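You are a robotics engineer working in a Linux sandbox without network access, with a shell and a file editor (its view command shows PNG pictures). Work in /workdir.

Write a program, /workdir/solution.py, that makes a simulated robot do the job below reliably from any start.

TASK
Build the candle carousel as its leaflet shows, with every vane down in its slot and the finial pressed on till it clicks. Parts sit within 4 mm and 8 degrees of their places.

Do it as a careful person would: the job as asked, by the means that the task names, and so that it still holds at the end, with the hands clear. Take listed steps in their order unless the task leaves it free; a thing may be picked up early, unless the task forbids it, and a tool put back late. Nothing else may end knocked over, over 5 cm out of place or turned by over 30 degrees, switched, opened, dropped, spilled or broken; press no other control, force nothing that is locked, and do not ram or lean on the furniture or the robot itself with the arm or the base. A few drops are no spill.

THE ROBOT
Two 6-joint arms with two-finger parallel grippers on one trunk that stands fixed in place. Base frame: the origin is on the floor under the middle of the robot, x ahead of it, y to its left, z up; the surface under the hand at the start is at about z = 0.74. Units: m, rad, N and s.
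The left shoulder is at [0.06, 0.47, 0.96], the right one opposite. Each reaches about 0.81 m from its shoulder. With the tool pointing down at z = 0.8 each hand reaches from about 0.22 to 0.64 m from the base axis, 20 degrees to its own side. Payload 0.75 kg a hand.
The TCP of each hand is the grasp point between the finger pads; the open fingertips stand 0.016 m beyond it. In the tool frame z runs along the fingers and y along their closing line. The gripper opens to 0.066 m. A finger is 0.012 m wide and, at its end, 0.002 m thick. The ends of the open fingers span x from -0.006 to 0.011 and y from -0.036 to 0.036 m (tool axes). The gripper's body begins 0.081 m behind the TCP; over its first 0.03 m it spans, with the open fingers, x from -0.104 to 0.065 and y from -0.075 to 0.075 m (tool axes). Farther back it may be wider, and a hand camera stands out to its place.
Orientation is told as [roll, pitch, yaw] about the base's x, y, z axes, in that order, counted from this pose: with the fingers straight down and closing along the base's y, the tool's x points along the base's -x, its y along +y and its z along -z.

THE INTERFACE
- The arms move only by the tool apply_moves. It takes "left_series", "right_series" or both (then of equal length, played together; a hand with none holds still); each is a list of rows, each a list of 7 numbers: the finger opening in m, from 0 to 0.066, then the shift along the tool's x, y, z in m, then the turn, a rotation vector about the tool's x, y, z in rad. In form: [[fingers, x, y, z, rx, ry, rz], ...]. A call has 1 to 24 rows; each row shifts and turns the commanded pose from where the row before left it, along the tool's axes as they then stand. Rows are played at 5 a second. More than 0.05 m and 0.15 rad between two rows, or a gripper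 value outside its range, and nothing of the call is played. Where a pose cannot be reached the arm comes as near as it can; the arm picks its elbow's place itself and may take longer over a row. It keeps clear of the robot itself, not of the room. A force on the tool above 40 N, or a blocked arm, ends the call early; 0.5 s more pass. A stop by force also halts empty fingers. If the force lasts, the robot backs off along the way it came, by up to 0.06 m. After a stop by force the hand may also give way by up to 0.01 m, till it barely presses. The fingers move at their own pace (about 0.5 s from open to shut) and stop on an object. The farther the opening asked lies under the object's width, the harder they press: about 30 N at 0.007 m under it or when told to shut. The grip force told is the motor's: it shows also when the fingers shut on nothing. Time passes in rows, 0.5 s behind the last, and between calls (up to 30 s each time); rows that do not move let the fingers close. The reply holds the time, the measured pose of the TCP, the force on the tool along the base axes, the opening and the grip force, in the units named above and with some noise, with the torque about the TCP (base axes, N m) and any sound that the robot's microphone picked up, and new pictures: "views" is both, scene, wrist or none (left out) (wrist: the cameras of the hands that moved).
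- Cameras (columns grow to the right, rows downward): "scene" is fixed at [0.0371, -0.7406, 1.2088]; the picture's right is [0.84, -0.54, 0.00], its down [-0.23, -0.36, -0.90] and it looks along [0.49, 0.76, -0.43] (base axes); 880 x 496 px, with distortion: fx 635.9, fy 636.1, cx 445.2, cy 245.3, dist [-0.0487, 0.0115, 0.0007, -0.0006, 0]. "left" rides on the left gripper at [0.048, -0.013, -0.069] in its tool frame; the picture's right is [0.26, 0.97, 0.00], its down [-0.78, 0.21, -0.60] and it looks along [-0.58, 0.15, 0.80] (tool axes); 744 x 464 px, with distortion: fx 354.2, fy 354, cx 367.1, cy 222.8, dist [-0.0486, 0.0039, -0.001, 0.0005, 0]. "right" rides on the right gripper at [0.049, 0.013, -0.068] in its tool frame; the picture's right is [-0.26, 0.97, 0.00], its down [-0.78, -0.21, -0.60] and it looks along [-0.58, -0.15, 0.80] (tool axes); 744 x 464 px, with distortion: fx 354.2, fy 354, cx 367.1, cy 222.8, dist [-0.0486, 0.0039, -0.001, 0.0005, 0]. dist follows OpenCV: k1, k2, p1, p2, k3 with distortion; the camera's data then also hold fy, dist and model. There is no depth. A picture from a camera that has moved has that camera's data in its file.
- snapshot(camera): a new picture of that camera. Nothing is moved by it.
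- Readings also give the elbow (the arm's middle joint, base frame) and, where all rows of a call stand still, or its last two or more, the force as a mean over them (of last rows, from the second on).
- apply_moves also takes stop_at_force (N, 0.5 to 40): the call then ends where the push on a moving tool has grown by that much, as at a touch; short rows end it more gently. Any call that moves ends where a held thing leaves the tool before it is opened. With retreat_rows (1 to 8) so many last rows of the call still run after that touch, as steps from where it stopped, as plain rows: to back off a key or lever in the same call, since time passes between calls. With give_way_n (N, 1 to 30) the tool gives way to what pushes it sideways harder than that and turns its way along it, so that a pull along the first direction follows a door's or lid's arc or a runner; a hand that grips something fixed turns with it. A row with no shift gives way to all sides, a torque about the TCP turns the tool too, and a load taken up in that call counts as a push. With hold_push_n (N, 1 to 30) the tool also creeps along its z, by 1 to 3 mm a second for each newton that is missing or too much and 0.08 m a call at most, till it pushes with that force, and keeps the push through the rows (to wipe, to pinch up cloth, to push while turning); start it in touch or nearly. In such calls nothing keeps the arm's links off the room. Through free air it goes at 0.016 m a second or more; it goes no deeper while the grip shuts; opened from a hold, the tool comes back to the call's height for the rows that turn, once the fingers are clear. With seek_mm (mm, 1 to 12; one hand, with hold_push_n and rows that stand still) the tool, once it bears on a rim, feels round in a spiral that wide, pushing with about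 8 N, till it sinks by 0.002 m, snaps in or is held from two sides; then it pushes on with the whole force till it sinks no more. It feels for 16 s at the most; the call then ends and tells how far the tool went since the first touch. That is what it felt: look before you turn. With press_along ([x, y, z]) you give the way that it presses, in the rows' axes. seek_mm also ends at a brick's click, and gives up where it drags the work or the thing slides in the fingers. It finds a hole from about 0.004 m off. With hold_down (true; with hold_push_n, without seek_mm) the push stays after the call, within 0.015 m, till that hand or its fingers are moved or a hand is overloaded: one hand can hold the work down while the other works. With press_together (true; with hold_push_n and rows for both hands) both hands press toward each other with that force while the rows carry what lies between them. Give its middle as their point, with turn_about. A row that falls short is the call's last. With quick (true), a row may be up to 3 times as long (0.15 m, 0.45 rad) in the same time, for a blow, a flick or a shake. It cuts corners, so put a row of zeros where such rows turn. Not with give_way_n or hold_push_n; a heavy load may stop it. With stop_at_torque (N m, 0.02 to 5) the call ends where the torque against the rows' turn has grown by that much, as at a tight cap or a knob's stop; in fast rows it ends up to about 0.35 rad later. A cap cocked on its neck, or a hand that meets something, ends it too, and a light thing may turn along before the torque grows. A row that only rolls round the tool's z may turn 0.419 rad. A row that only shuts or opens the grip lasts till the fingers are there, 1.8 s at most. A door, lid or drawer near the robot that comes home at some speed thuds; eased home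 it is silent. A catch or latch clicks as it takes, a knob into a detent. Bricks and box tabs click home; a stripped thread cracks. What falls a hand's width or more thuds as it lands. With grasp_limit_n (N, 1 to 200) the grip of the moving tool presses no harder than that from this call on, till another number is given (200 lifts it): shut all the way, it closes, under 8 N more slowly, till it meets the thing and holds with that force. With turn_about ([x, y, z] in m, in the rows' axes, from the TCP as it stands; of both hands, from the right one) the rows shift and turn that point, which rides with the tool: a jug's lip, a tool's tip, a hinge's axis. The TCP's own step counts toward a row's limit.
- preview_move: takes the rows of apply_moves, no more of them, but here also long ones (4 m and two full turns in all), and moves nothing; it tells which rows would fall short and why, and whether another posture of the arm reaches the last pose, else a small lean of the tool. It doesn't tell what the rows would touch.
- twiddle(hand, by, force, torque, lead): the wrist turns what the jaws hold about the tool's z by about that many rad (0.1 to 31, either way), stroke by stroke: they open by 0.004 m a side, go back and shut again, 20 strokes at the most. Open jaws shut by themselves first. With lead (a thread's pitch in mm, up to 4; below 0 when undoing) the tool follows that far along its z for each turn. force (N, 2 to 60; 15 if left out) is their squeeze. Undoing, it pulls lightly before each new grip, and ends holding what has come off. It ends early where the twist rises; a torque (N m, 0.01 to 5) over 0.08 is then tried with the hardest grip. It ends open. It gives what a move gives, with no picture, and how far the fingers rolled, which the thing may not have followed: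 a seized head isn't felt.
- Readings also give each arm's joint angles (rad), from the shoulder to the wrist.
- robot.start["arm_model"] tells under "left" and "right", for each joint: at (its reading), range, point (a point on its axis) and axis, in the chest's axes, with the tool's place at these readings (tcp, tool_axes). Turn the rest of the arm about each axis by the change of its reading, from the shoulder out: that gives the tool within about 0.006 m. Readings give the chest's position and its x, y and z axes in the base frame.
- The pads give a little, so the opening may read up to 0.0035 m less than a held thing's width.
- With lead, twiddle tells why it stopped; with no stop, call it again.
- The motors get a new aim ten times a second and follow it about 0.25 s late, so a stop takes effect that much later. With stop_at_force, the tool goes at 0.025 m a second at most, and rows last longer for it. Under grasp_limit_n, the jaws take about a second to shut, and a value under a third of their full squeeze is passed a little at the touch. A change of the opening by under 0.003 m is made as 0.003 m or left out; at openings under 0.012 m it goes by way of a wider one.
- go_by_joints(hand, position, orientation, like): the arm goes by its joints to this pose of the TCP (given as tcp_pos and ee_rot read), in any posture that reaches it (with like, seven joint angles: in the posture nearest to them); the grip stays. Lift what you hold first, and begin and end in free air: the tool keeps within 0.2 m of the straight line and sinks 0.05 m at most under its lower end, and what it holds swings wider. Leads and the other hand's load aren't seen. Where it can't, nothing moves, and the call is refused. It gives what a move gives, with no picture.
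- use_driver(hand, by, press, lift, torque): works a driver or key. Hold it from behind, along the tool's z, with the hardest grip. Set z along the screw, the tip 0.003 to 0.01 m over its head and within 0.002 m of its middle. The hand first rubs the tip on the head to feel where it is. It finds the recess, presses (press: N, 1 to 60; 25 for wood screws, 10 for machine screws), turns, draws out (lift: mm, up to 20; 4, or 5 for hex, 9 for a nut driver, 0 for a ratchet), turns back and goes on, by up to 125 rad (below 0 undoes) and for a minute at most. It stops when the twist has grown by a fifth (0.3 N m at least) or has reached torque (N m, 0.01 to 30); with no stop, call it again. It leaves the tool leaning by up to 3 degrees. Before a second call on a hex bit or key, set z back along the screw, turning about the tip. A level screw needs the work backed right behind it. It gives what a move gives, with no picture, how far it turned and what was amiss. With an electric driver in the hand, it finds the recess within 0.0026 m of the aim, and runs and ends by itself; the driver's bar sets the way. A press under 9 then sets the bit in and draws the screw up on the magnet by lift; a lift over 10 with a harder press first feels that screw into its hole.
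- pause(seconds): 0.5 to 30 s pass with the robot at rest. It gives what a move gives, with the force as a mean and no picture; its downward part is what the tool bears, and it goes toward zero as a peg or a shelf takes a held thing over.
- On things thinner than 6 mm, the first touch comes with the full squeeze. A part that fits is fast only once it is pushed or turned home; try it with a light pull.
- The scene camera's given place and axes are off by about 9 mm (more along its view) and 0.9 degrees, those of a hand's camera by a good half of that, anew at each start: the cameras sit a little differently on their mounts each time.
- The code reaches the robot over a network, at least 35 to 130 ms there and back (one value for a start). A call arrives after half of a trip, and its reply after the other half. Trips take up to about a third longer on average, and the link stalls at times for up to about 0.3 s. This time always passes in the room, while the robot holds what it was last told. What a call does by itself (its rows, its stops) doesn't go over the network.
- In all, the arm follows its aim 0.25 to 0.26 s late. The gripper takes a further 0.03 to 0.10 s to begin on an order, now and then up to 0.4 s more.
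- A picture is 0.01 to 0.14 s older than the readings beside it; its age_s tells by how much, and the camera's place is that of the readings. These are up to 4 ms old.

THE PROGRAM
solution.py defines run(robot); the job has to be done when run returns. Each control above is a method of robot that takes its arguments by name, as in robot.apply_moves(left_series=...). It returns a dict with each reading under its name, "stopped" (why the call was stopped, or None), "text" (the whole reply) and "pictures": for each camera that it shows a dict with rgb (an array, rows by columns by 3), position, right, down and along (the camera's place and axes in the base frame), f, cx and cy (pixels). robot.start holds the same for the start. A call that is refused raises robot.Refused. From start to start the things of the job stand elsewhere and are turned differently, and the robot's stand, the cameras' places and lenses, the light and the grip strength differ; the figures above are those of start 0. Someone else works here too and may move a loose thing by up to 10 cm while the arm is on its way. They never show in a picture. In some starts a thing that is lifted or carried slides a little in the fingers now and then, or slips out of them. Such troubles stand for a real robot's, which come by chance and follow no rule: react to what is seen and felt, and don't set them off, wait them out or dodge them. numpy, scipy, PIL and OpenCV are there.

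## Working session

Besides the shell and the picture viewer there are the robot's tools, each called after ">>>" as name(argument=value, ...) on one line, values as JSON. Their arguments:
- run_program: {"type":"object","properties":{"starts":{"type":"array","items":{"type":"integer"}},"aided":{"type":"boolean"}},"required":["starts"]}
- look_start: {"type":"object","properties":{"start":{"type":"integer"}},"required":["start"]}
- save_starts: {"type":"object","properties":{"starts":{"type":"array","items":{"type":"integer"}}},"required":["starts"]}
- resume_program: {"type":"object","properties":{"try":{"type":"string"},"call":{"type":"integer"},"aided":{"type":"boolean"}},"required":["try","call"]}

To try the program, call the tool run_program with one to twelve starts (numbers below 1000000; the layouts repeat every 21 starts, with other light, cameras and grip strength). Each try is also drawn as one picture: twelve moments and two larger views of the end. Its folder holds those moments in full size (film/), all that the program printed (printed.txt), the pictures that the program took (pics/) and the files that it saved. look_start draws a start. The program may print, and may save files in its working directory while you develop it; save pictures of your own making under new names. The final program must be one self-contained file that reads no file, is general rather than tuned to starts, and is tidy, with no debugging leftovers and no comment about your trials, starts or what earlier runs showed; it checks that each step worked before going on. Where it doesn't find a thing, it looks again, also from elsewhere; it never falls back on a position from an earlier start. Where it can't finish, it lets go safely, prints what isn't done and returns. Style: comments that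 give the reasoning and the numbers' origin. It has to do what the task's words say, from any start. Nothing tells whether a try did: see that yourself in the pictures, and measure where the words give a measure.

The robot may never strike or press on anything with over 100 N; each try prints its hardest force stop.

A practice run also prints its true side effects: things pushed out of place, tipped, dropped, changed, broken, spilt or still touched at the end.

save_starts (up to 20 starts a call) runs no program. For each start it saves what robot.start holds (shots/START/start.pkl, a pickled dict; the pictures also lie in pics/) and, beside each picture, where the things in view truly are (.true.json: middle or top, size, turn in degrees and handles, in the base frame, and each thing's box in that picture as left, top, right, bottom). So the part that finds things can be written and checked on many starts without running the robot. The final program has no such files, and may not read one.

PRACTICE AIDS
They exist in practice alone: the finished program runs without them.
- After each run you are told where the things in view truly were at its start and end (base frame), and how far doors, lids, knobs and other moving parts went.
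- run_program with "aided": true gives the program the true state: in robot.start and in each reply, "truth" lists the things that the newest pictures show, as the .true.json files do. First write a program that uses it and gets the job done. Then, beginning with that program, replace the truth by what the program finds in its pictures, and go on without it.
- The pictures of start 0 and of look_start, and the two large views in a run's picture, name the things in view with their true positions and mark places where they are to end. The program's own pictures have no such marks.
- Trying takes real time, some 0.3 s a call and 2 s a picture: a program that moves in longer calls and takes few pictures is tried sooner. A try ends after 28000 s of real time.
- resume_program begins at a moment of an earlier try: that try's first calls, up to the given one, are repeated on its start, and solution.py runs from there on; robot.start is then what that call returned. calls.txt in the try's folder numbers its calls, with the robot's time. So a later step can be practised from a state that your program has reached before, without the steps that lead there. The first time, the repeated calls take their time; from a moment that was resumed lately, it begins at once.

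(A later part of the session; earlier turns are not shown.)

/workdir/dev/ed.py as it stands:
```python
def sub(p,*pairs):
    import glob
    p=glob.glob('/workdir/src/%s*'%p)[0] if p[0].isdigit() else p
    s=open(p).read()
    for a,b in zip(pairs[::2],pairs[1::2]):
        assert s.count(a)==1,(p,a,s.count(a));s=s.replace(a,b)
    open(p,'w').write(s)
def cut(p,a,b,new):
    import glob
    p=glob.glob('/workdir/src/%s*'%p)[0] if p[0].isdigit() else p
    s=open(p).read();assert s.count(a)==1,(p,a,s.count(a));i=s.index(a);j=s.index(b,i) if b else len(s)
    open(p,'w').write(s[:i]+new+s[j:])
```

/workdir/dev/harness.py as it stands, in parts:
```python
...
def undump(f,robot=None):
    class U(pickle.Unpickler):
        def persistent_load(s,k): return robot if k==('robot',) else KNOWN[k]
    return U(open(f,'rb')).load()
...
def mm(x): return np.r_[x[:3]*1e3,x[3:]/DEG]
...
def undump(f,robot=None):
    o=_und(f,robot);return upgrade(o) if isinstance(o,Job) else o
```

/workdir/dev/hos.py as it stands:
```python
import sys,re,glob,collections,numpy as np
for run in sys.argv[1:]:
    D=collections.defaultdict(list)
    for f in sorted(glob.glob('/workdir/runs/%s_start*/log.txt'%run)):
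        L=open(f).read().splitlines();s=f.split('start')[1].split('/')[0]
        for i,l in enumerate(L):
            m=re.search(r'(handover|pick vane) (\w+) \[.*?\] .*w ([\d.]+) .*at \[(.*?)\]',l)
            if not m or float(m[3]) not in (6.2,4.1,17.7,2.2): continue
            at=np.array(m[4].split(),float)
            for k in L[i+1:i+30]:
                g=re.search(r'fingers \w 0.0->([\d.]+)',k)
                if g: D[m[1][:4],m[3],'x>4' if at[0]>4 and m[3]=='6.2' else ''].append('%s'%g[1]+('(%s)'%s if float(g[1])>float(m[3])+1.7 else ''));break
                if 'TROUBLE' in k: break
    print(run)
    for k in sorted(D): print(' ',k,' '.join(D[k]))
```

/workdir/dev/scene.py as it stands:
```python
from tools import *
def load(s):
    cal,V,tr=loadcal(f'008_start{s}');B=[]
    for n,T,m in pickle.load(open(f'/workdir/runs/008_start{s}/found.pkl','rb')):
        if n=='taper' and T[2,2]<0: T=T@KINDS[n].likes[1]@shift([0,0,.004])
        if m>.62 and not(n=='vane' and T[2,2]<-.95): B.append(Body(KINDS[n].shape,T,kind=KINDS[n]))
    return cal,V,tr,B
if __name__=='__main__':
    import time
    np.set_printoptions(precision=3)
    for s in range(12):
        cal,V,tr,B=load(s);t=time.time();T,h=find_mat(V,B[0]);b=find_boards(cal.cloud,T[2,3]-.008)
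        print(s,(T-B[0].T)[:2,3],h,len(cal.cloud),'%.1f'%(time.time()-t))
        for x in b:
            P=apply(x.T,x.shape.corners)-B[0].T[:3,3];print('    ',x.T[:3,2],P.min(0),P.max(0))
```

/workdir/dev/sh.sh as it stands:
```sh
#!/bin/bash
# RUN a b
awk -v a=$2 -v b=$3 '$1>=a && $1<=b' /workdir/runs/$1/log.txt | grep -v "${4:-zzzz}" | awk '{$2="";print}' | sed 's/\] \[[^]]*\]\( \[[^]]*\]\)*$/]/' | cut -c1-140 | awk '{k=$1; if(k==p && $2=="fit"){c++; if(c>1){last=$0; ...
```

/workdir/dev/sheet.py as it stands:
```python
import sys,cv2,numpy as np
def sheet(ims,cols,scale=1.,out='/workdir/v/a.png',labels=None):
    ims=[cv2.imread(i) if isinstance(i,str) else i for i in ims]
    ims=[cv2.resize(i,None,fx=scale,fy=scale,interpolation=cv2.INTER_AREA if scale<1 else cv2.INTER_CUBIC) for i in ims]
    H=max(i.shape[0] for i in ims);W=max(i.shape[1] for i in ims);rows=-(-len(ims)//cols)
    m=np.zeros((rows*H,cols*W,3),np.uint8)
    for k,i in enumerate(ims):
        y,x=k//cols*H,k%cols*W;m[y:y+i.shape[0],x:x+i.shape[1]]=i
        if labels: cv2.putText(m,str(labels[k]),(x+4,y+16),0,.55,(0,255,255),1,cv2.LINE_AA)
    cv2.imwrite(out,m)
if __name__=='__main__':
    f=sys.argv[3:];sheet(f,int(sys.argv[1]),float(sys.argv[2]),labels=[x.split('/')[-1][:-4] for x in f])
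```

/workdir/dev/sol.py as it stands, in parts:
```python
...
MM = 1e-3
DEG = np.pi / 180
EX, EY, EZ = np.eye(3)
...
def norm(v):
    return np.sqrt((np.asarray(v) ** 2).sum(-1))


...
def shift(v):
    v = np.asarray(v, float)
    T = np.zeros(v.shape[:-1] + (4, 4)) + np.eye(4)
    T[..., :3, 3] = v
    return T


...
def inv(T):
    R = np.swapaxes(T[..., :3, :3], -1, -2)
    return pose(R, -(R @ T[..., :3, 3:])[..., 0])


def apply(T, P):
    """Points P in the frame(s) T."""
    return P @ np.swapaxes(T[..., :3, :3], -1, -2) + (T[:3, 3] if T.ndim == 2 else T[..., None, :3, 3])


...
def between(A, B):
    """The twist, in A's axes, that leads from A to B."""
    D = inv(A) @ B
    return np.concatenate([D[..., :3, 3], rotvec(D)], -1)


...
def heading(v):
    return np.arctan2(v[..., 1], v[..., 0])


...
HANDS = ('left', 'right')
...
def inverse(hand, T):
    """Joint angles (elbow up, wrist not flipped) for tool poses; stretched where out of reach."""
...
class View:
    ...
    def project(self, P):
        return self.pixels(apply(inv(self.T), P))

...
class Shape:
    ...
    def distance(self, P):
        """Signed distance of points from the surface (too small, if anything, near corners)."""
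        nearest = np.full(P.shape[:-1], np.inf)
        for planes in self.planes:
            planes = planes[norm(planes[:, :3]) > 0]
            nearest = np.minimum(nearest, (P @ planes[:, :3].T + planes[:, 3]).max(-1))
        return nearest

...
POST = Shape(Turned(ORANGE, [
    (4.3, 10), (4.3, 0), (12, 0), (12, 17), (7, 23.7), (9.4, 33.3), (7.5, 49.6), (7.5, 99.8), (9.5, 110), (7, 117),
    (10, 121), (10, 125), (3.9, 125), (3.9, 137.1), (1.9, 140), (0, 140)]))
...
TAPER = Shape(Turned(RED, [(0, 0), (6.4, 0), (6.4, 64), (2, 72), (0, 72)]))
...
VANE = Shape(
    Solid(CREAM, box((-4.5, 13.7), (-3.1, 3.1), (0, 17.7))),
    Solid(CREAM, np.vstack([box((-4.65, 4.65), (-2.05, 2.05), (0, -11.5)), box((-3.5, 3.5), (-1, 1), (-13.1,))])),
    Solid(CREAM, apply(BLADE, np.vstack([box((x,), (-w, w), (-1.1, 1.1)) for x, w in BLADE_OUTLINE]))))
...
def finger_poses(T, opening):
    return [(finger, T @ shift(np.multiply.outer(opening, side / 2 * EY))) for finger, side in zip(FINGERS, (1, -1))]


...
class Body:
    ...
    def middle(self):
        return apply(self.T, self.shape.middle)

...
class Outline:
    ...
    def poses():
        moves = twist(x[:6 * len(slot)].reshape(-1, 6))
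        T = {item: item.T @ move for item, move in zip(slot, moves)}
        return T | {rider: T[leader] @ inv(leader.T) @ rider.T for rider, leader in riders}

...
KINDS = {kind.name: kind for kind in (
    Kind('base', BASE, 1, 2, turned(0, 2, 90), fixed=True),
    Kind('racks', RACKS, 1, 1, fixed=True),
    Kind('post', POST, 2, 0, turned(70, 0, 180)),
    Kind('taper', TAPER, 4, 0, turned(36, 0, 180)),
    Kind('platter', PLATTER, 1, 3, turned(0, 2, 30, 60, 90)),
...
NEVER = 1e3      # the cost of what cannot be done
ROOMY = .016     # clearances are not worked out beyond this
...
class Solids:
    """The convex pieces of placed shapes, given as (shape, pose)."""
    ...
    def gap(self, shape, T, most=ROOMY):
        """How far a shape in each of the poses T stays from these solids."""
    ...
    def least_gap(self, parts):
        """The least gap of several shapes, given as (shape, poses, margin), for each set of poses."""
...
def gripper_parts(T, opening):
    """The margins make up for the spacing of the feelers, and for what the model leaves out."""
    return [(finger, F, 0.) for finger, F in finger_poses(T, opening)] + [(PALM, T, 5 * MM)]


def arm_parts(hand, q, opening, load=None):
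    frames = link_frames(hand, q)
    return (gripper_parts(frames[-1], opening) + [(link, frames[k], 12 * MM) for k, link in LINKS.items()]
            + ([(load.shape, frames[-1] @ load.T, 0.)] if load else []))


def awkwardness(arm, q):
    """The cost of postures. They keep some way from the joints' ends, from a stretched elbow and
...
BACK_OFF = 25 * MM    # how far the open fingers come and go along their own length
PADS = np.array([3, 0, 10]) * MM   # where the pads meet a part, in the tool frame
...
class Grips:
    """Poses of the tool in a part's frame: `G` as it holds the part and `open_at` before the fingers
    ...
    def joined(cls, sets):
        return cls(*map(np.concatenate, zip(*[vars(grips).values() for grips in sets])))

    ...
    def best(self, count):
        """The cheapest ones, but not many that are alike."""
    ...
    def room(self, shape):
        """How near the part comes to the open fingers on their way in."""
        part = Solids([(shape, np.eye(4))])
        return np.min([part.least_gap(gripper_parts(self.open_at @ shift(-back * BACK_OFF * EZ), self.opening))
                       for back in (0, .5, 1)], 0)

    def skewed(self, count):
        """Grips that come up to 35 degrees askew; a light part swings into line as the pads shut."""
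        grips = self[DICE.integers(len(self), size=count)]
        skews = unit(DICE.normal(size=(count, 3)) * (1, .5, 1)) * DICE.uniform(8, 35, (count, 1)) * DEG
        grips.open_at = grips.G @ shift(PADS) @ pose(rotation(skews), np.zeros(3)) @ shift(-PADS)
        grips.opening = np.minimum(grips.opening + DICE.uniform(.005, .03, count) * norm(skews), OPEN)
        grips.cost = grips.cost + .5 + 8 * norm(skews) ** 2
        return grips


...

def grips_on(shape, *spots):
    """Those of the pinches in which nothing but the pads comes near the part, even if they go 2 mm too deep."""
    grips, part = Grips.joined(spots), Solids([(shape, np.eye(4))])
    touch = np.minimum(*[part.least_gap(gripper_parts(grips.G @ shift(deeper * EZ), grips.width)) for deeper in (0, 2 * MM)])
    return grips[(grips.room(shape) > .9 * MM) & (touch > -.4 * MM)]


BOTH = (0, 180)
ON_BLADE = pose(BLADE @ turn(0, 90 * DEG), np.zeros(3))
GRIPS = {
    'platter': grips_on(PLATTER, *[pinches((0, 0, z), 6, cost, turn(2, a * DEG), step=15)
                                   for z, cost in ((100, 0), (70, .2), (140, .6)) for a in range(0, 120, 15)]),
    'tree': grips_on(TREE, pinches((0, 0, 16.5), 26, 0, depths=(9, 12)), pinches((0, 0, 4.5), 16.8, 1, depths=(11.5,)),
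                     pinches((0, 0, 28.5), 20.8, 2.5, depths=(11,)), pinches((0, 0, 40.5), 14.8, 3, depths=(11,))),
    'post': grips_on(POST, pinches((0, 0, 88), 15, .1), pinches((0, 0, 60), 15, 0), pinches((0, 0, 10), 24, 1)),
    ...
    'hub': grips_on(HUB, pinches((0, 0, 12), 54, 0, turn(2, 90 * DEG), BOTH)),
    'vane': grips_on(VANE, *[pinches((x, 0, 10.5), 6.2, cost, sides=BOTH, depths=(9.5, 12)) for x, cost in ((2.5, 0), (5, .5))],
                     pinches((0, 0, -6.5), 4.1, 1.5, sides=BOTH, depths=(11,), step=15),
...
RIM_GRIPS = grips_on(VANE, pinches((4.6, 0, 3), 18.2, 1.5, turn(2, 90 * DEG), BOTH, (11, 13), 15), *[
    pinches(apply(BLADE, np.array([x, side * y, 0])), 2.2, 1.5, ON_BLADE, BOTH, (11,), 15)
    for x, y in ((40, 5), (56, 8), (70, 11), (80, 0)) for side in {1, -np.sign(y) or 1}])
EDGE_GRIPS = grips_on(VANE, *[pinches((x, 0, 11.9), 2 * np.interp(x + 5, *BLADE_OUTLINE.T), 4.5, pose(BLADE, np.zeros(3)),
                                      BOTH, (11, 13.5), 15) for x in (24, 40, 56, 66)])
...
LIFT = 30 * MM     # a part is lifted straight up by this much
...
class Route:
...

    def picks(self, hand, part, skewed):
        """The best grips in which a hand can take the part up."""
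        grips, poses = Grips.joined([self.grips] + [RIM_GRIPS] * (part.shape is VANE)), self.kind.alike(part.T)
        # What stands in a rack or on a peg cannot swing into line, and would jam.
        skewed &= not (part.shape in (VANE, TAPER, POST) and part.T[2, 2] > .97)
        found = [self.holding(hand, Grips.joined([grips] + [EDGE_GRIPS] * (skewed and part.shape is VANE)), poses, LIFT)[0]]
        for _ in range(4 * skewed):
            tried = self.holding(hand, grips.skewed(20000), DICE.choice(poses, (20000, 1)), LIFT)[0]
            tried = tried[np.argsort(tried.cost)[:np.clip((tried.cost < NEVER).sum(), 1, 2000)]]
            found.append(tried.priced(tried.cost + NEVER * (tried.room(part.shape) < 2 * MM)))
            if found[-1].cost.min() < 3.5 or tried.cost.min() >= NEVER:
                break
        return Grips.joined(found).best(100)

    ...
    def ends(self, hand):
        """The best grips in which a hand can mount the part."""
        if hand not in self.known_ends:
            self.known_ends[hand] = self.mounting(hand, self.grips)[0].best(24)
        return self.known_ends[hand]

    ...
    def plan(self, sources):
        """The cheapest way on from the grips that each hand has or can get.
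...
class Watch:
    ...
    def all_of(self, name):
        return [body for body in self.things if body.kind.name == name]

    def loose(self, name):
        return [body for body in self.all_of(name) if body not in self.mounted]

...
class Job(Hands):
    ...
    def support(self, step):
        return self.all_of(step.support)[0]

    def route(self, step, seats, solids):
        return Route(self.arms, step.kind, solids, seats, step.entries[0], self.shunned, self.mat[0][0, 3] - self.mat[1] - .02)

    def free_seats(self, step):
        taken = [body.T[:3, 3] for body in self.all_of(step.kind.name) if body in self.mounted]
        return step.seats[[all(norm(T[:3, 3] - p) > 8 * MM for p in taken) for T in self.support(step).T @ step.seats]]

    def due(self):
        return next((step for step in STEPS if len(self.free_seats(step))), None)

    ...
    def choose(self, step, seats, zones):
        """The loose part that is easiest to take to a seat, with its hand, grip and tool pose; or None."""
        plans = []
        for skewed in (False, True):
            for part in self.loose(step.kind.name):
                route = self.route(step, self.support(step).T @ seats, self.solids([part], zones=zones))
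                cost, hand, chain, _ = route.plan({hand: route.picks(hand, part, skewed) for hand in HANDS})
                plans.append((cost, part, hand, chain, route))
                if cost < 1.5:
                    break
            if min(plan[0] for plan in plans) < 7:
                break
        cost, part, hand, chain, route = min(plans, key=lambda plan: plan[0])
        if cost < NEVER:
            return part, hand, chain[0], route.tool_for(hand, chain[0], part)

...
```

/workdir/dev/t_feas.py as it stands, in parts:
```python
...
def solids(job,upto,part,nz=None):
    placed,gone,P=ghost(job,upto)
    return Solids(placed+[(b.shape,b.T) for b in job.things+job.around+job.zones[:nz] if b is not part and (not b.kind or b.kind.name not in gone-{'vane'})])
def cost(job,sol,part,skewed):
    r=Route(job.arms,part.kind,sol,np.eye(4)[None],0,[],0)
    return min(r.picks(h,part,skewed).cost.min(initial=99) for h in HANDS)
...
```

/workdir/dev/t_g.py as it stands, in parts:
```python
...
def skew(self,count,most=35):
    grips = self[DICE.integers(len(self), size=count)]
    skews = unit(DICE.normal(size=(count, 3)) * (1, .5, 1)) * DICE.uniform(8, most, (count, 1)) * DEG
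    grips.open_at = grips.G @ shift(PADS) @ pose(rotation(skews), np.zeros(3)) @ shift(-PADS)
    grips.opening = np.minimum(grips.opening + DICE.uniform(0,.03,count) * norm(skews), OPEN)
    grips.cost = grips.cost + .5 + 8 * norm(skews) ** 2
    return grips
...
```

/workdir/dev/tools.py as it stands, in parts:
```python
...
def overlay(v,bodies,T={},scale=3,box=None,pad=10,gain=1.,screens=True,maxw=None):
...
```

```bash
cd /workdir; dev/sh.sh 026_start23 700 1000 "settle\|straight\|fingers\|fit\|sink" | cut -c1-170 | head -40; cat dev/t_seats.py; cat dev/why.py | head -40
```

```text
723  mounted vane [ 0.3 -0.1 0.6 -0.2 3. -0.2] 0.86
723  pick vane left [664.8 214.6 752. ] up [-0.3 -0.3 0.9] w 6.2 cost 0.1 tilt 22 skew 0 at [ 2.5 0. 10. ]
728  forget vane [657.4 255.7 744.8]
728  TROUBLE the vane is not where it was ['bring', 'take', 'pick']
744  detect 7 vane 0.92 [654.4 213. 744.9] up 0.35 missing []
744  pick vane left [513.9 212.4 750.6] up [ 0.1 -1. 0.1] w 2.2 cost 3.0 tilt 23 skew 16 at [68.3 -0.9 11.4]
759  handover left [ 426.9 -166.1 873.7] w 6.2 at [ 3.5 0. 12.2]
782  mount vane right [ -8.5 -14.7 22. ] tilt 30
821  mounted vane [ 0.5 -0.3 0.7 -1.2 3.3 0.2] 0.89
821  pick vane left [621.6 361.6 750. ] up [ 0.1 -1. 0.1] w 2.2 cost 2.7 tilt 47 skew 0 at [ 70.7 -10.3 6.4]
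837  handover left [401.5 -59.9 871.2] w 6.2 at [ 2.5 0. 11. ]
859  handover right [417.1 -99.4 893.2] w 2.2 at [32.6 0.7 12.3]
882  mount vane left [ 8.5 14.7 22. ] tilt 68
905  mounted vane [ 0.5 0.6 0.5 2.6 2.1 -0.1] 0.73
905  pick vane right [335.1 281. 749.1] up [ 0.2 -1. 0.1] w 2.2 cost 6.2 tilt 48 skew 26 at [ 70.9 -10.2 6.5]
924  mount vane right [ 8.5 -14.7 22. ] tilt 104
946  mounted vane [-0.5 -0.4 1.2 -1.2 3.2 0.2] 0.83
959  TROUBLE no vane can be taken to its place ['bring']
971  TROUBLE no vane can be taken to its place ['bring']
986  TROUBLE no vane can be taken to its place ['bring']
998  TROUBLE no vane can be taken to its place ['bring']
from t_feas import *
def report(job,name):
    out=[]
    for k,st in enumerate(STEPS):
        placed,gone,P=ghost(job,k);sup=P[st.support];row=[]
        spins=(-75,-60,-45) if st.kind.name=='vane' else (0,)
        for a in spins:
          for i,seat in enumerate(st.seats):
            S=sup@turn(2,a*DEG)
            pl=[(sh,T) for sh,T in placed if sh is not VANE]+[(VANE,S@T) for T in (STEPS[6].seats if k>6 else [])]+[(VANE,S@T) for T in (STEPS[7].seats if k>7 else [])]
            sol=Solids(pl+[(b.shape,b.T) for b in [job.base]+job.around+job.zones])
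            row.append(min(holding(sol,arm,GRIPS[st.kind.name],st.kind.alike(S@seat),st.entries[0]+HOVER)[0].cost.min() for arm in job.arms.values()))
        out.append(st.kind.name[:2]+' '+' '.join('%.1f'%c if c<99 else 'X' for c in row))
    print(name,job.base.T[:2,3]*1e3,' | '.join(out),flush=True)
if __name__=='__main__':
  for s in map(int,sys.argv[1:]): report(first(s),s)
from scene import *
from collections import Counter
def why(bodies,arm,kind,grips,poses,rise):
    hand=arm.hand;T=((np.reshape(poses,(-1,1,4,4))@kind.turns).reshape(-1,4,4)@grips.G[:,None]);each=np.repeat(np.arange(len(grips)),T.shape[1]);T=T.reshape(-1,4,4)
    steps=[(0,0),(0,1),(1,0),(.5,0),(0,.5)];Q=np.array([inverse(hand,shift(u*rise*EZ)@T@shift(-b*BACK_OFF*EZ)) for b,u in steps])
    ok=np.nonzero((awkwardness(arm,Q).max(0)<NEVER)&(T[:,2,2]<.5))[0];G=np.full((len(ok),len(bodies),5),ROOMY)
    for j,b in enumerate(bodies):
        so=Solids([(b.shape,b.T)])
        for q,(bk,u) in zip(Q,steps):
            for k,(sh,TT,m) in enumerate(arm_parts(hand,q[ok],(grips.width if u else grips.opening)[each[ok]])):
                if len(ok): G[:,j,k]=np.minimum(G[:,j,k],so.gap(sh,TT,ROOMY+m)-m)
    o='   %s %s ik %d:'%(hand,kind.name,len(ok))
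    for i in np.argsort(-G.min((1,2)))[:4]:
        j,k=np.unravel_index(G[i].argmin(),G[i].shape);b=bodies[j]
        o+=' [%.1f %s-%s w%.0f tilt%.0f]'%(G[i,j,k]*1e3,'FFPUA'[k],b.kind.name if b.kind else 'S%d'%sum(x.kind is None for x in bodies[:j]),grips.width[each[ok[i]]]*1e3,np.arccos(-T[ok[i],2,2])/DEG)
    return o
```

```bash
cd /workdir; cat > dev/t_h.py <<'E'
from harness import *
job=undump('/workdir/runs/026_start23/tr_0959.pkl')
step=job.due();hub=job.support(step)
print('base',job.base.T[:3,3]*1e3,'hub',heading(hub.T[:3,0])/DEG)
for T in hub.T@job.free_seats(step): print('free seat',T[:3,3]*1e3,heading(T[:3,0])/DEG)
for b in job.things:
    if b.shape is VANE: print(b in job.mounted,b.T[:3,3]*1e3,heading(b.T[:3,0])/DEG,b.T[2,:3])
part,=job.loose('vane')
for z in (None,4,0):
    r=job.route(step,hub.T@job.free_seats(step),job.solids([part],zones=job.zones[:z]))
    print(z,[(h,r.ends(h).cost[:4]) for h in HANDS],[(h,sk,r.picks(h,part,sk).cost[:3]) for h in HANDS for sk in (False,True)])
E
./py dev/t_h.py; cat dev/t_feas.py | head -30; cat src/57_around.py
```

```text
base [488.3  29.6 748. ] hub -32.68776433150474
free seat [475.   39.3 935. ] 147.31223566849525
True [490.3  47.5 935.3] 87.50889057638851 [-0.  0.  1.]
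True [503.8  20.7 933.9] -32.85364353421803 [-0.1  0.   1. ]
True [473.6  22.4 935.3] -152.68668763659073 [-0.  -0.1  1. ]
True [488.1  13.6 934.9] -92.6825751142983 [-0.1 -0.1  1. ]
True [504.6  38.7 934.3] 27.37135078471424 [-0.1  0.1  1. ]
False [654.6 212.6 744.9] 80.78946540091073 [ 0.  -0.9  0.3]
None [('left', array([0.9, 1. , 1. , 1. ])), ('right', array([0.9, 1.2, 1.5, 0.9]))] [('left', False, array([], dtype=float64)), ('left', True, array([], dtype=float64)), ('right', False, array([], dtype=float64)), ('right', True, array([], dtype=float64))]
4 [('left', array([0.9, 1. , 1. , 1. ])), ('right', array([0.9, 1.2, 1.5, 0.9]))] [('left', False, array([], dtype=float64)), ('left', True, array([], dtype=float64)), ('right', False, array([], dtype=float64)), ('right', True, array([], dtype=float64))]
0 [('left', array([0.9, 1. , 1. , 1. ])), ('right', array([0.9, 1.2, 1.5, 0.9]))] [('left', False, array([], dtype=float64)), ('left', True, array([], dtype=float64)), ('right', False, array([], dtype=float64)), ('right', True, array([], dtype=float64))]
from harness import *
def first(s):
    run='024' if s>=10 else '022'
    return undump(sorted(glob.glob('/workdir/runs/%s_start%d/ck_*.pkl'%(run,s)))[0])
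def ghost(job,upto):
    P={'base':job.base.T};placed=[];gone=set()
    for st in STEPS[:upto]:
        gone.add(st.kind.name)
        for T in P[st.support]@st.seats: placed.append((st.kind.shape,T));P[st.kind.name]=T
    return placed,gone,P
def solids(job,upto,part,nz=None):
    placed,gone,P=ghost(job,upto)
    return Solids(placed+[(b.shape,b.T) for b in job.things+job.around+job.zones[:nz] if b is not part and (not b.kind or b.kind.name not in gone-{'vane'})])
def cost(job,sol,part,skewed):
    r=Route(job.arms,part.kind,sol,np.eye(4)[None],0,[],0)
    return min(r.picks(h,part,skewed).cost.min(initial=99) for h in HANDS)
if __name__=='__main__':
  for s in map(int,sys.argv[1:]):
    job=first(s);print('==',s,'base',job.base.T[:2,3]*1e3,'missing',job.missing())
    for k,st in enumerate(STEPS):
        if k==6: continue
        for part in job.loose(st.kind.name):
            c=cost(job,solids(job,k,part),part,False)
            if c>3:
                print('  ',part.kind.name,part.middle*1e3,'due:',*['%.1f'%cost(job,solids(job,k,part,w),part,sk) for w,sk in((None,0),(None,1),(4,1))],' start:',*['%.1f'%cost(job,solids(job,0,part,w),part,sk) for w,sk in((None,0),(None,1),(4,1))],flush=True)
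# ---------------------------------------------------------------------------------------------
# What stands around the kit
# ---------------------------------------------------------------------------------------------

def block(x, y, z, T=np.eye(4)):
    """A box that is only there to be kept clear of (metres)."""
    return Body(Shape(Solid(WHITE, box(x, y, z) / MM, 50)), T)


def find_boards(cloud, table):
    """Flat things that lean on the table (the leaflets), as slabs round their features."""
    cloud, found = cloud[(abs(cloud[:, 2] - table - .17) < .15) & (norm(cloud[:, :2]) < 1.15)], []
    while len(cloud) > 15:
        a = DICE.choice(cloud, 4000)
        b, c = cloud[cKDTree(cloud).query(a, min(len(cloud), 120))[1][np.arange(len(a)), DICE.integers(
            1, min(len(cloud), 120), (2, len(a)))]]
        normals = unit(cross(b - a, c - a))
        near = (abs(cloud @ normals.T - (a * normals).sum(1)) < 2 * MM) & (abs(abs(normals[:, 2]) - .45) < .35)
        near &= cdist(cloud, a) < .3
        on = near[:, near.sum(0).argmax()]
        if on.sum() < 15:
            break
        for _ in range(4):
            middle = cloud[on].mean(0)
            out = np.linalg.svd(cloud[on] - middle, full_matrices=False)[2][2]
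            on = (abs((cloud - middle) @ out) < 2.5 * MM) & (norm(cloud - middle) < .3)
        out *= np.sign(out[2])
        side = unit(cross(EZ, out))
        T = pose(np.c_[side, cross(out, side), out], middle)
        P = apply(inv(T), cloud)
        low, high = np.percentile(P[on], (2, 98), axis=0)
        if out[2] < .8 and (high - low)[:2].min() > .05:
            # The print ends some 4 cm inside a board's edges.
            found.append(block((low[0] - .04, high[0] + .04), ((table - middle[2]) / T[2, 1], high[1] + .04), (-.01, 0), T))
        cloud = cloud[(abs(P[:, 2]) > .02) | (norm(P) > .3)]
    return found


def surroundings(mat, deep, wide, cloud):
    """What is known to be solid besides the kit; and the zones in which something may lie unseen,
    from the likeliest to the least likely."""
    # The mat is 8 mm thick. The arms stand on a plate that ends 0.16 m ahead and 0.12 m above the table.
    # Mat and table count as 1 mm lower than they are, since a fingertip may brush them.
    solid = [block((-deep, deep), (-wide, wide), (-.02, -1 * MM), mat), block((-1, 1), (-1, 1), (-.2, -9 * MM), mat),
             block((-.3, .16), (-.7, .7), (.5, .86))]
    solid += [block((-.1, .13), (y - .08, y + .08), (.8, 1.03)) for _, y, _ in SHOULDER.values()]
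    # The robot may refuse to come within 2 cm of its plate, since it goes by its own readings.
    zones = [block((-.3, .18), (-.7, .7), (.8, .885))]
    # Cups, cloths and the like begin about 4 cm from the mat's sides and are up to 8 cm high.
    for gap in (.1, .04):
        zones += [block((-deep, .6), (side * (wide + gap), side), (-.02, .075), mat) for side in (1, -1)]
        zones.append(block((deep + gap + .05, .6), (-1, 1), (-.02, .075), mat))
    return solid + find_boards(cloud, mat[2, 3] - 8 * MM), zones
```

```bash
cd /workdir; cat > dev/t_h.py <<'E'
from harness import *
from tools import overlay,sheet
job=undump('/workdir/runs/026_start23/tr_0959.pkl')
part,=job.loose('vane');racks,=job.all_of('racks')
print(apply(inv(racks.T),apply(part.T,np.array([[0,0,0],[0,0,.0177],[0,0,-.013],[.086,0,.012],[.04,0,.012]])))*1e3, (inv(racks.T)@part.T)[:3,:3])
views,things,P,least=undump('/workdir/runs/026_start23/d_0744.pkl')
ims=[]
for v in views[-6:]:
    c=v.project(part.middle[None])[0].astype(int);c=np.clip(c,(150,110),(594,354))
    ims.append(overlay(v,[part,racks],{},1.5,box=[c[0]-150,c[1]-110,c[0]+150,c[1]+110],gain=1.4))
sheet(ims,3)
E
./py dev/t_h.py; grep -n "vane" runs/026_start23/log.txt | head -5 | cut -c1-250
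```

```text
[[166.84 183.82  -2.43]
 [150.38 186.23   3.61]
 [178.93 182.05  -6.86]
 [169.23 270.33   4.72]
 [161.98 224.93   3.09]] [[ 0.16 -0.33 -0.93]
 [ 0.99  0.09  0.14]
 [ 0.04 -0.94  0.34]]
1:  44  116  detect 20 base 0.89 missing ['racks', 'post', 'taper', 'platter', 'hub', 'beam', 'tree', 'finial', 'vane']
2:  44  116  detect 20 post 0.87 [ 378.7 -140.7  747.1] up 1.00 post 0.84 [ 378.7 -200.5  747.6] up 1.00 tape 0.99 [ 303.1 -140.8  747.2] up 1.00 tape 0.98 [ 303.2 -240.4  747.3] up 1.00 tape 0.98 [ 303.2 -190.8  747.6] up 1.00 tape 0.96 [ 303.2 -290
385: 620 1445  pick vane left [485.6 365.3 759.3] up [-0.1 -0.4  0.9] w 6.2 cost 0.8 tilt 39 skew 0 at [ 3.3  0.  12.3]
387: 626 1461    fit l 1 vane 0.97/32 [-0.4 -0.6 -0.4 -1.1  1.   0.9]
388: 626 1461    fit l 1 vane 0.97/32 [-0.  0. -0.  0.  0.  0.]
```

View /workdir/v/a.png

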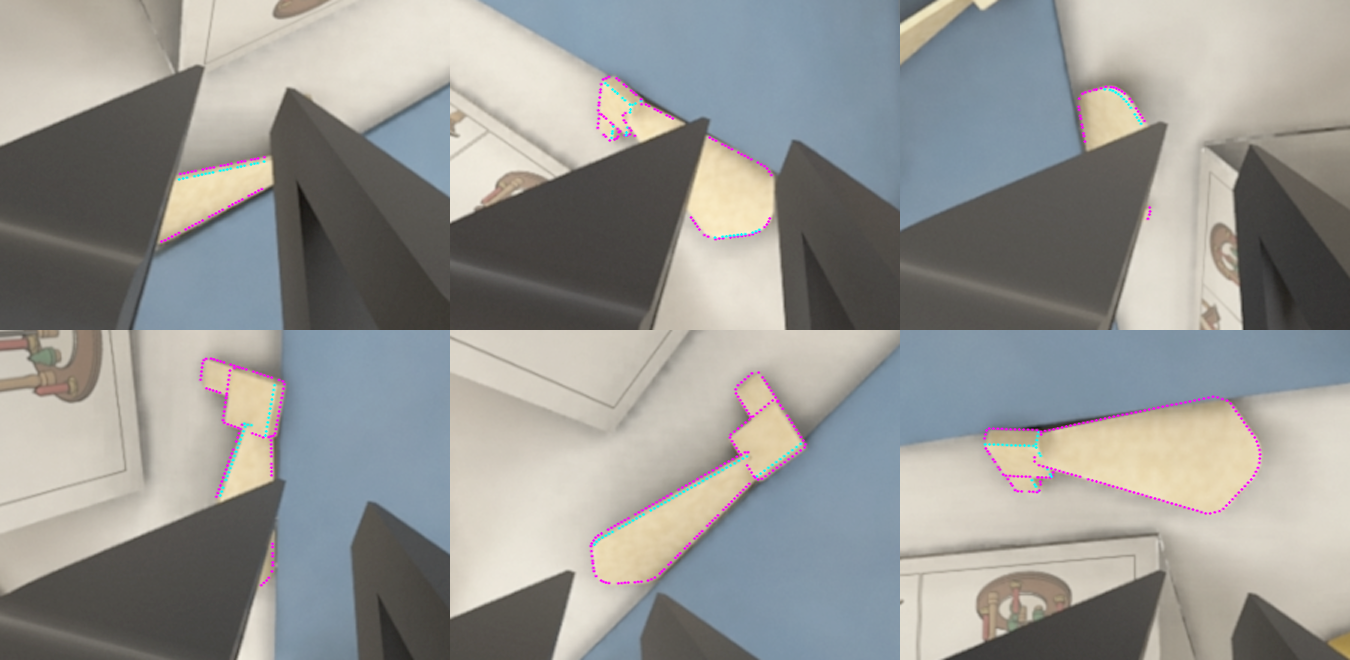

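```bash
cd /workdir; cat > dev/why.py <<'E'
from harness import *
def why(bodies,arm,kind,grips,poses,rise,n=6):
    hand=arm.hand;T=(poses@grips.open_at[:,None]);each=np.repeat(np.arange(len(grips)),T.shape[1]);T=T.reshape(-1,4,4)
    steps=[(0,0),(0,1),(1,0),(.5,0),(0,.5)];Q=np.array([inverse(hand,shift(u*rise*EZ)@T@shift(-b*BACK_OFF*EZ)) for b,u in steps])
    ok=np.nonzero((awkwardness(arm,Q).max(0)<NEVER)&(T[:,2,2]<.5))[0];G=np.full((len(ok),len(bodies),5),ROOMY)
    for j,b in enumerate(bodies):
        so=Solids([(b.shape,b.T)])
        for q,(bk,u) in zip(Q,steps):
            for k,(sh,TT,m) in enumerate(arm_parts(hand,q[ok],(grips.width if u else grips.opening)[each[ok]])):
                if len(ok): G[:,j,k]=np.minimum(G[:,j,k],so.gap(sh,TT,ROOMY+m)-m)
    o='   %s %s ik %d:'%(hand,kind.name,len(ok))
    for i in np.argsort(-G.min((1,2)))[:n]:
        j,k=np.unravel_index(G[i].argmin(),G[i].shape);b=bodies[j]
        o+='\n     [%.1f %s-%s w%.0f tilt%.0f at %s]'%(G[i,j,k]*1e3,'FFPUA'[k],b.kind.name if b.kind else 'S%d'%sum(x.kind is None for x in bodies[:j]),grips.width[each[ok[i]]]*1e3,np.arccos(-T[ok[i],2,2])/DEG,apply(grips.G[each[ok[i]]],PADS)*1e3)
    return o
E
cat > dev/t_h.py <<'E'
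from why import *
job=undump('/workdir/runs/026_start23/tr_0959.pkl')
part,=job.loose('vane')
bodies=[b for b in job.things+job.around if b is not part]
for i,b in enumerate(job.around): print(i,apply(b.T,b.shape.corners).min(0),apply(b.T,b.shape.corners).max(0)*1e3)
for g in (GRIPS['vane'],RIM_GRIPS,EDGE_GRIPS,Grips.joined([GRIPS['vane'],RIM_GRIPS]).skewed(20000)):
    print(why(bodies,job.arms['left'],part.kind,g,part.T[None],LIFT))
E
./py dev/t_h.py
```

```text
0 [ 0.3 -0.3  0.7] [636.4 396.6 746.5]
1 [-0.6 -1.   0.5] [1452.4 1031.9  738.5]
2 [-0.3 -0.7  0.5] [160. 700. 860.]
3 [-0.1  0.4  0.8] [ 130.  550. 1030.]
4 [-0.1 -0.5  0.8] [ 130. -390. 1030.]
5 [ 0.7 -0.2  0.7] [ 864.8  261.9 1024. ]
6 [ 0.7 -0.7  0.7] [ 812.6 -362.1  904.2]
   left vane ik 60:
     [-38.3 P-S1 w6 tilt70 at [ 5.3  0.  12.5]]
     [-38.4 P-S1 w6 tilt70 at [ 2.8  0.  12.5]]
     [-38.5 P-S1 w6 tilt70 at [ 5.3  0.  12.5]]
     [-38.6 P-S1 w6 tilt70 at [ 2.8  0.  12.5]]
     [-39.1 P-S1 w6 tilt70 at [ 2.5  0.  12.5]]
     [-39.2 P-S1 w6 tilt70 at [ 4.9  0.  10. ]]
   left vane ik 0:
   left vane ik 77:
     [-3.4 F-S0 w18 tilt42 at [24.  -1.6 15. ]]
     [-3.8 F-S0 w18 tilt42 at [24.  -1.6 15. ]]
     [-4.4 P-S0 w18 tilt49 at [25.8 -1.4 14.6]]
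     [-5.0 F-S0 w25 tilt43 at [40.9 -1.6 14.9]]
     [-5.2 F-S0 w25 tilt49 at [41.8 -1.4 14.6]]
     [-5.2 F-S0 w25 tilt43 at [40.9 -1.6 14.9]]
   left vane ik 1220:
     [-2.2 F-S0 w6 tilt43 at [ 3.7  0.  12.1]]
     [-2.7 F-S0 w18 tilt14 at [ 8.5 -3.   8.8]]
     [-3.3 F-S0 w6 tilt47 at [ 2.3  0.  10. ]]
     [-3.4 F-S0 w6 tilt40 at [ 2.8  0.  12.5]]
     [-3.5 F-S0 w6 tilt39 at [ 5.   0.  12.5]]
     [-4.1 F-S0 w6 tilt39 at [ 4.8  0.  10. ]]
```

```bash
cd /workdir; cp -r src src_ctx11; sed -n 95,195p src/30_shape.py
```

```text
        for a, b in zip(corners, np.roll(corners, -1, 0)):
            along = unit(b - a)
            self.add_edge(a + np.outer(spaced(norm(b - a), step), b - a), along, facing, cross(facing, along), colour)


def distinct(planes):
    return planes[np.unique(planes.round(4) + 0., axis=0, return_index=True)[1]]


def box(x, y, z):
    return np.array(list(itertools.product(x, y, z)), float)


def circle(radius, z, at=(0, 0), n=16, start=0.):
    a = start + np.arange(n) * 2 * np.pi / n
    return np.c_[at[0] + radius * np.cos(a), at[1] + radius * np.sin(a), np.full(n, z)]


class Shape:
    """A rigid thing made of pieces. These are given in millimetres, and kept in metres."""

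    def __init__(self, *pieces, feelers=256):
        def gather(name, width, lengths):
            rows = np.vstack([np.zeros((0, width))] + [r for p in pieces for r in getattr(p, name)])
            rows[:, :lengths] *= MM
            return rows

        self.edges, self.limbs, self.skin = gather('edges', 13, 3), gather('limbs', 7, 4), gather('skin', 7, 3)
        self.hulls = hulls = [h * MM for p in pieces for h in p.hulls]
        self.corners, self.feelers = np.vstack(hulls), feelers
        self.planes = np.tile([0, 0, 0, -1.], (len(hulls), MOST_PLANES, 1))
        for planes, corners in zip(self.planes, hulls):
            found = distinct(ConvexHull(corners / MM).equations) * [1, 1, 1, MM]
            planes[:len(found)] = found
        self.centres = np.array([(h.min(0) + h.max(0)) / 2 for h in hulls])
        self.radii = np.array([norm(h - c).max() for h, c in zip(hulls, self.centres)])
        self.middle = (self.corners.min(0) + self.corners.max(0)) / 2
        self.radius = norm(self.corners - self.middle).max()
        # What lies inside another piece is no part of the surface.
        self.edges = self.edges[self.distance(self.edges[:, :3]) > -.2 * MM]
        self.skin = self.skin[self.distance(self.skin[:, :3] + .4 * MM * self.skin[:, 3:6]) > 0]

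    @cached_property
    def bunches(self):
        """So many `feelers` spread over the surface, in bunches of 16, with their bounding balls."""
        P = np.vstack([self.corners, self.edges[:, :3], self.skin[:, :3]])
        corners = np.unique(self.corners, axis=0)[:self.feelers // 4 * (not len(self.limbs))]
        P = np.vstack([corners, P[spread_out(P, self.feelers - len(corners))]])
        P = np.resize(P, (1, self.feelers, 3))
        while P.shape[1] > 16:
            P = np.array([B[np.argsort(B[:, np.ptp(B, axis=0).argmax()])] for B in P]).reshape(2 * len(P), -1, 3)
        centres = (P.min(1) + P.max(1)) / 2
        return P, centres, norm(P - centres[:, None]).max(1)

    def distance(self, P):
        """Signed distance of points from the surface (too small, if anything, near corners)."""
        nearest = np.full(P.shape[:-1], np.inf)
        for planes in self.planes:
            planes = planes[norm(planes[:, :3]) > 0]
            nearest = np.minimum(nearest, (P @ planes[:, :3].T + planes[:, 3]).max(-1))
        return nearest

    def outline(self, eye):
        """Edges that face the eye: points, directions, outward normals, colours, and whether
        each borders on the background rather than on another face."""
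        P, along, n1, n2 = (self.edges[:, k:k + 3] for k in (0, 3, 6, 9))
        to_eye = unit(eye - P)
        c1, c2 = (n1 * to_eye).sum(1), (n2 * to_eye).sum(1)
        border = c1 * c2 < 0
        # A face seen almost edge-on puts two edges on one another; the inner one is left out.
        keep = border | ((np.minimum(c1, c2) > .2) & ((n1 * n2).sum(1) < .8))
        found = [(P[keep], along[keep], (n1 + n2)[keep], self.edges[keep, 12], border[keep])]
        axis, radius, nr, nz, colour = self.limbs[:, :3], *self.limbs[:, 3:].T
        to_eye = eye - axis
        cosine = (radius - to_eye[:, 2] * nz / nr) / np.maximum(norm(to_eye[:, :2]), 1e-6)
        keep = abs(cosine) < .98
        for side in (1, -1):
            a = heading(to_eye[keep]) + side * np.arccos(cosine[keep])
            out = np.c_[np.cos(a), np.sin(a), 0 * a]
            normal = nr[keep, None] * out + nz[keep, None] * EZ
            found.append((axis[keep] + radius[keep, None] * out, cross(normal, cross(EZ, out)), normal,
                          colour[keep], np.ones(len(a), bool)))
        return [np.concatenate(column) for column in zip(*found)]

    def hides(self, P, eye, margin=-.12 * MM):
        """Which points are hidden from the eye by this shape, grown by the margin."""
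        hidden = np.zeros(len(P), bool)
        ray = P - eye
        length, to_centre = norm(ray), self.centres - eye
        ahead = np.clip(ray @ to_centre.T / length[:, None], 0, length[:, None])
        aside = (to_centre ** 2).sum(1) - 2 * ahead * (ray @ to_centre.T) / length[:, None] + ahead ** 2
        i, k = np.nonzero(aside < (self.radii + max(margin, 0)) ** 2)
        if len(i):
            height = (self.planes[..., :3] @ eye + self.planes[..., 3] - margin)[k]
            slope = (self.planes[k, :, :3] @ ray[i, :, None])[..., 0]
            with np.errstate(divide='ignore', invalid='ignore'):
                at = -height / slope
            enter = np.where(slope < 0, at, 0).max(1)
            leave = np.where(slope > 0, at, 1).min(1)
            hidden[i[np.maximum(enter, 0) < np.minimum(leave, 1)]] = True
        return hidden
```

```bash
cd /workdir; python dev/hos.py 026 | tail -70
```

```text
026
  ('hand', '2.2', '') 1.2 1.2 1.4 1.2 1.2 1.2 1.2 1.1 1.5 1.5 1.5 1.2 1.2 1.5 1.1 1.1 1.1 1.1 1.1 1.4 1.4 1.5 1.5 1.4 1.4 1.4 1.3 1.7 1.4 1.4 1.4 1.4 1.4 1.5 1.1 1.5 1.5
  ('hand', '6.2', '') 5.8 5.8 7.8 5.8 5.9 5.9 7.6 8.0(25) 7.2 6.8 7.4 7.4 5.9 6.1 6.1 5.7 6.0 6.0 6.0 5.9 5.9 6.1 6.1
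  ('hand', '6.2', 'x>4') 8.0(22) 8.2(22) 7.8 8.2(22) 7.8 8.4(24) 8.1(24) 8.4(24) 7.8 8.2(26) 8.4(27) 6.5 8.6(29) 8.4(29) 8.3(29) 8.3(32) 8.9(32) 8.6(32) 8.6(32) 9.2(32) 8.6(32) 8.9(32) 8.6(32) 8.6(32)
```

```bash
cd /workdir; cat > dev/t_h.py <<'E'
from harness import *
import time
def dense(shape,grips,moves):
    P=np.vstack([shape.edges[:,:3],shape.skin[:,:3]])
    out=[]
    for m in moves:
        out.append(np.min([[finger.distance(apply(inv(F_),P)).min() for F_ in F] for finger,F in finger_poses(grips.G@shift(np.array(m)*MM),grips.width)],0))
    return np.min(out,0)
for name,g in list(GRIPS.items())+[('rim',RIM_GRIPS),('edge',EDGE_GRIPS)]:
    sh=KINDS[name].shape if name in KINDS else VANE
    t=time.time();d0=dense(sh,g,[(0,0,0)]);d1=dense(sh,g,[(0,0,2),(1,0,1),(-1,0,1)])
    print(name,len(g),len(sh.edges)+len(sh.skin),'%.1fs'%(time.time()-t),'d0<-.3:',(d0<-.3*MM).sum(),'d0<-.6',(d0<-.6*MM).sum(),'d1<-.3',(d1<-.3*MM).sum(),'d1<-.6',(d1<-.6*MM).sum())
    if name=='vane':
        for w in np.unique(g.width):
          at=apply(g.G,PADS)
          k=(g.width==w)
          print(' w',w*1e3,k.sum(),(d0[k]<-.3*MM).sum(),(d1[k]<-.3*MM).sum())
        k=np.nonzero(abs(g.width-6.2*MM)<1e-5)[0]
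        a=np.degrees(np.arctan2(-g.G[k,0,2],-g.G[k,2,2]));side=np.sign(g.G[k,1,1])
        x=apply(g.G[k],np.array([3,0,9.5])*MM)[:,0]
        for s in (1,-1):
            for c in np.unique(g.cost[k].round(3)):
                m=(side==s)&(abs(g.cost[k]-c)<1e-3);o=np.argsort(a[m])
                print(s,c,' '.join('%.0f:%.1f/%.1f'%(aa,u*1e3,v*1e3) for aa,u,v in zip(a[m][o],d0[k][m][o],d1[k][m][o]) if aa>-25))
E
./py dev/t_h.py
```

```text
platter 328 3511 1.0s d0<-.3: 0 d0<-.6 0 d1<-.3 0 d1<-.6 0
tree 141 751 0.1s d0<-.3: 6 d0<-.6 4 d1<-.3 13 d1<-.6 11
post 115 1230 0.1s d0<-.3: 0 d0<-.6 0 d1<-.3 0 d1<-.6 0
beam 390 1994 0.7s d0<-.3: 0 d0<-.6 0 d1<-.3 0 d1<-.6 0
taper 384 386 0.2s d0<-.3: 0 d0<-.6 0 d1<-.3 0 d1<-.6 0
hub 96 1522 0.1s d0<-.3: 0 d0<-.6 0 d1<-.3 0 d1<-.6 0
vane 450 1036 0.5s d0<-.3: 58 d0<-.6 34 d1<-.3 126 d1<-.6 90
 w 2.2 228 3 5
 w 4.1 18 6 11
 w 6.200000000000001 198 47 104
 w 17.7 6 2 6
1 0.075 -23:0.1/0.0 -15:0.0/0.0 -7:0.0/-0.2 -0:-0.1/-0.4 7:-0.1/-0.7 15:-0.7/-0.8 22:-0.8/-0.9 135:-0.5/-0.7 142:-0.1/-0.5 150:-0.0/-0.2 158:0.0/-0.0 165:0.0/0.0 172:0.0/0.0
1 0.45 -23:0.1/0.0 -15:0.0/0.0 -7:0.0/0.0 -0:0.1/-0.3 7:-0.1/-0.3 15:-0.2/-0.8 22:-0.8/-1.0 135:-0.4/-0.9 142:-0.2/-0.6 150:0.0/-0.2 158:0.1/-0.1 165:0.1/0.0 172:0.1/0.0
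1 0.575 -23:-0.8/-1.3 -7:-0.8/-1.2 7:-0.9/-1.0 135:-0.9/-1.1 142:-0.8/-1.0 150:-0.9/-1.0 165:-0.3/-0.9
1 0.95 -23:0.1/-1.0 7:-1.1/-1.2 22:-1.2/-1.3 135:-1.1/-1.2 165:-0.5/-0.6 172:-0.1/-0.6
-1 0.075 -23:0.1/0.0 -15:0.0/0.0 -7:0.0/0.1 -0:0.0/0.1 7:0.0/0.0 15:0.0/-0.1 22:0.0/-0.5 30:-0.5/-0.6 38:-0.6/-0.7 52:-1.2/-1.4 158:-0.2/-0.7 165:-0.2/-0.5 172:0.0/-0.3
-1 0.45 -23:0.1/0.0 -15:0.0/0.0 -7:0.0/0.0 -0:0.1/0.1 7:0.0/0.0 15:0.0/-0.1 22:-0.1/-0.5 30:-0.4/-0.6 38:-0.7/-0.9 52:-1.3/-1.5 150:-0.4/-0.9 158:-0.3/-0.5 165:0.1/-0.4 172:0.1/-0.1
-1 0.575 -23:-0.2/-0.8 -15:-0.0/-0.7 -7:-0.2/-0.6 7:-0.5/-0.7 22:-0.8/-0.8 52:-1.6/-1.8
-1 0.95 -23:0.1/-0.9 -15:0.1/-0.7 -7:0.0/-0.7 -0:-0.3/-0.6 7:-0.4/-1.0 22:-0.9/-1.1 38:-1.2/-1.3 150:-1.1/-1.3 165:-0.6/-1.2
finial 144 619 0.1s d0<-.3: 0 d0<-.6 0 d1<-.3 0 d1<-.6 0
rim 297 1036 0.3s d0<-.3: 0 d0<-.6 0 d1<-.3 7 d1<-.6 5
edge 309 1036 0.3s d0<-.3: 23 d0<-.6 9 d1<-.3 54 d1<-.6 5
```

```bash
cd /workdir; cat > /tmp/e.py <<'E'
from ed import sub,cut
cut('75','def grips_on','BOTH = (0, 180)','''def grips_on(shape, *spots):
    """Those of the pinches in which nothing but the pads meets the part, even if they are a little off."""
    grips, part = Grips.joined(spots), Solids([(shape, np.eye(4))])
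    grips, points = grips[grips.room(shape) > .9 * MM], np.vstack([shape.edges[:, :3], shape.skin[:, :3]])
    touch = np.zeros(len(grips))
    for off in np.array([(0, 0, 0), (0, 0, 2), (1, 0, 1), (-1, 0, 1)]) * MM:
        touch = np.minimum(touch, part.least_gap(gripper_parts(grips.G @ shift(off), grips.width)))
        for finger, poses in finger_poses(grips.G @ shift(off), grips.width):
            touch = np.minimum(touch, [finger.distance(apply(inv(T), points)).min() for T in poses])
    return grips[touch > -.55 * MM]


''')
sub('75','for x, cost in ((2.5, 0), (5, .5))]','for x, cost in ((2.5, 0), (1, .2))]')
sub('75','''    def skewed(self, count):
        """Grips that come up to 35 degrees askew; a light part swings into line as the pads shut."""''','''    def skewed(self, count, most):
        """Grips that come up to so many degrees askew; a light part swings into line as the pads shut."""''')
sub('75','DICE.uniform(8, 35, (count, 1))','DICE.uniform(8, most, (count, 1))')
sub('80','''    def picks(self, hand, part, skewed):
        """The best grips in which a hand can take the part up."""''','''    def picks(self, hand, part, skew):
        """The best grips in which a hand can take the part up, coming up to so many degrees askew."""''')
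sub('80','skewed &= not (part.shape in (VANE, TAPER, POST) and part.T[2, 2] > .97)','skewed = skew > 0 and not (part.shape in (VANE, TAPER, POST) and part.T[2, 2] > .97)')
sub('80','grips.skewed(20000)','grips.skewed(20000, skew)')
sub('90','''        for skewed in (False, True):
            for part in self.loose(step.kind.name):
                route = self.route(step, self.support(step).T @ seats, self.solids([part], zones=zones))
                cost, hand, chain, _ = route.plan({hand: route.picks(hand, part, skewed) for hand in HANDS})
                plans.append((cost, part, hand, chain, route))
                if cost < 1.5:
                    break
            if min(plan[0] for plan in plans) < 7:
                break''','''        for skew, enough in ((0, 7), (35, NEVER), (75, NEVER)):
            for part in self.loose(step.kind.name):
                route = self.route(step, self.support(step).T @ seats, self.solids([part], zones=zones))
                cost, hand, chain, _ = route.plan({hand: route.picks(hand, part, skew) for hand in HANDS})
                plans.append((cost, part, hand, chain, route))
                if cost < 1.5:
                    break
            if min(plan[0] for plan in plans) < enough:
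                break''')
sub('90','''            for skewed in (False, True):
                hand, grip = min(((hand, route.picks(hand, part, skewed).best(1)) for hand in HANDS),''','''            for skew in (0, 35):
                hand, grip = min(((hand, route.picks(hand, part, skew).best(1)) for hand in HANDS),''')
E
PYTHONPATH=dev python /tmp/e.py
cat > dev/t_h.py <<'E'
import time;t=time.time()
from harness import *
print('import %.1f'%(time.time()-t),{k:len(g) for k,g in GRIPS.items()},len(RIM_GRIPS),len(EDGE_GRIPS))
job=undump('/workdir/runs/026_start23/tr_0959.pkl')
step=job.due();hub=job.support(step)
part,=job.loose('vane')
r=job.route(step,hub.T@job.free_seats(step),job.solids([part]))
for h in HANDS:
    print(h,r.ends(h).cost[:4])
    for sk in (35,75):
        t=time.time();g=r.picks(h,part,sk)
        print(sk,'%.1fs'%(time.time()-t),len(g))
        for k in range(min(len(g),4)): print('  cost %.1f w %.1f o %.1f skew %.0f'%(g.cost[k],g.width[k]*1e3,g.opening[k]*1e3,norm(between(g.G[k],g.open_at[k])[3:])/DEG),apply(g.G[k],PADS)*1e3,mm(between(g.G[k],g.open_at[k]))[3:])
E
./py dev/t_h.py; ./py dev/t_seats.py 0 1 2 3 6 11 20
```

```text
import 5.3 {'platter': 328, 'tree': 130, 'post': 115, 'beam': 392, 'taper': 384, 'hub': 96, 'vane': 472, 'finial': 144} 294 300
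left [0.9 1.  1.  1.1]
35 0.1s 0
75 0.4s 20
  cost 10.3 w 2.2 o 37.7 skew 57 [ 70.9 -10.2   6.5] [ 53.2   1.2 -19.1]
  cost 12.0 w 2.2 o 42.0 skew 61 [55.5 -7.8  7.7] [-60.3   5.8   4.7]
  cost 12.0 w 2.2 o 39.6 skew 59 [56.3 -7.9  7.7] [-59.    4.3   5. ]
  cost 12.1 w 2.2 o 42.3 skew 58 [69.  -0.2 11.8] [-53.9  21.3   2.5]
right [0.9 1.2 1.5 0.9]
35 0.0s 0
75 0.0s 0Traceback (most recent call last):
  File "/workdir/dev/t_seats.py", line 16, in <module>
    for s in map(int,sys.argv[1:]): report(first(s),s)
                                           ~~~~~^^^
  File "/workdir/dev/t_feas.py", line 4, in first
    return undump(sorted(glob.glob('/workdir/runs/%s_start%d/ck_*.pkl'%(run,s)))[0])
                  ~~~~~~~~~~~~~~~~~~~~~~~~~~~~~~~~~~~~~~~~~~~~~~~~~~~~~~~~~~~~~~^^^
IndexError: list index out of range
```

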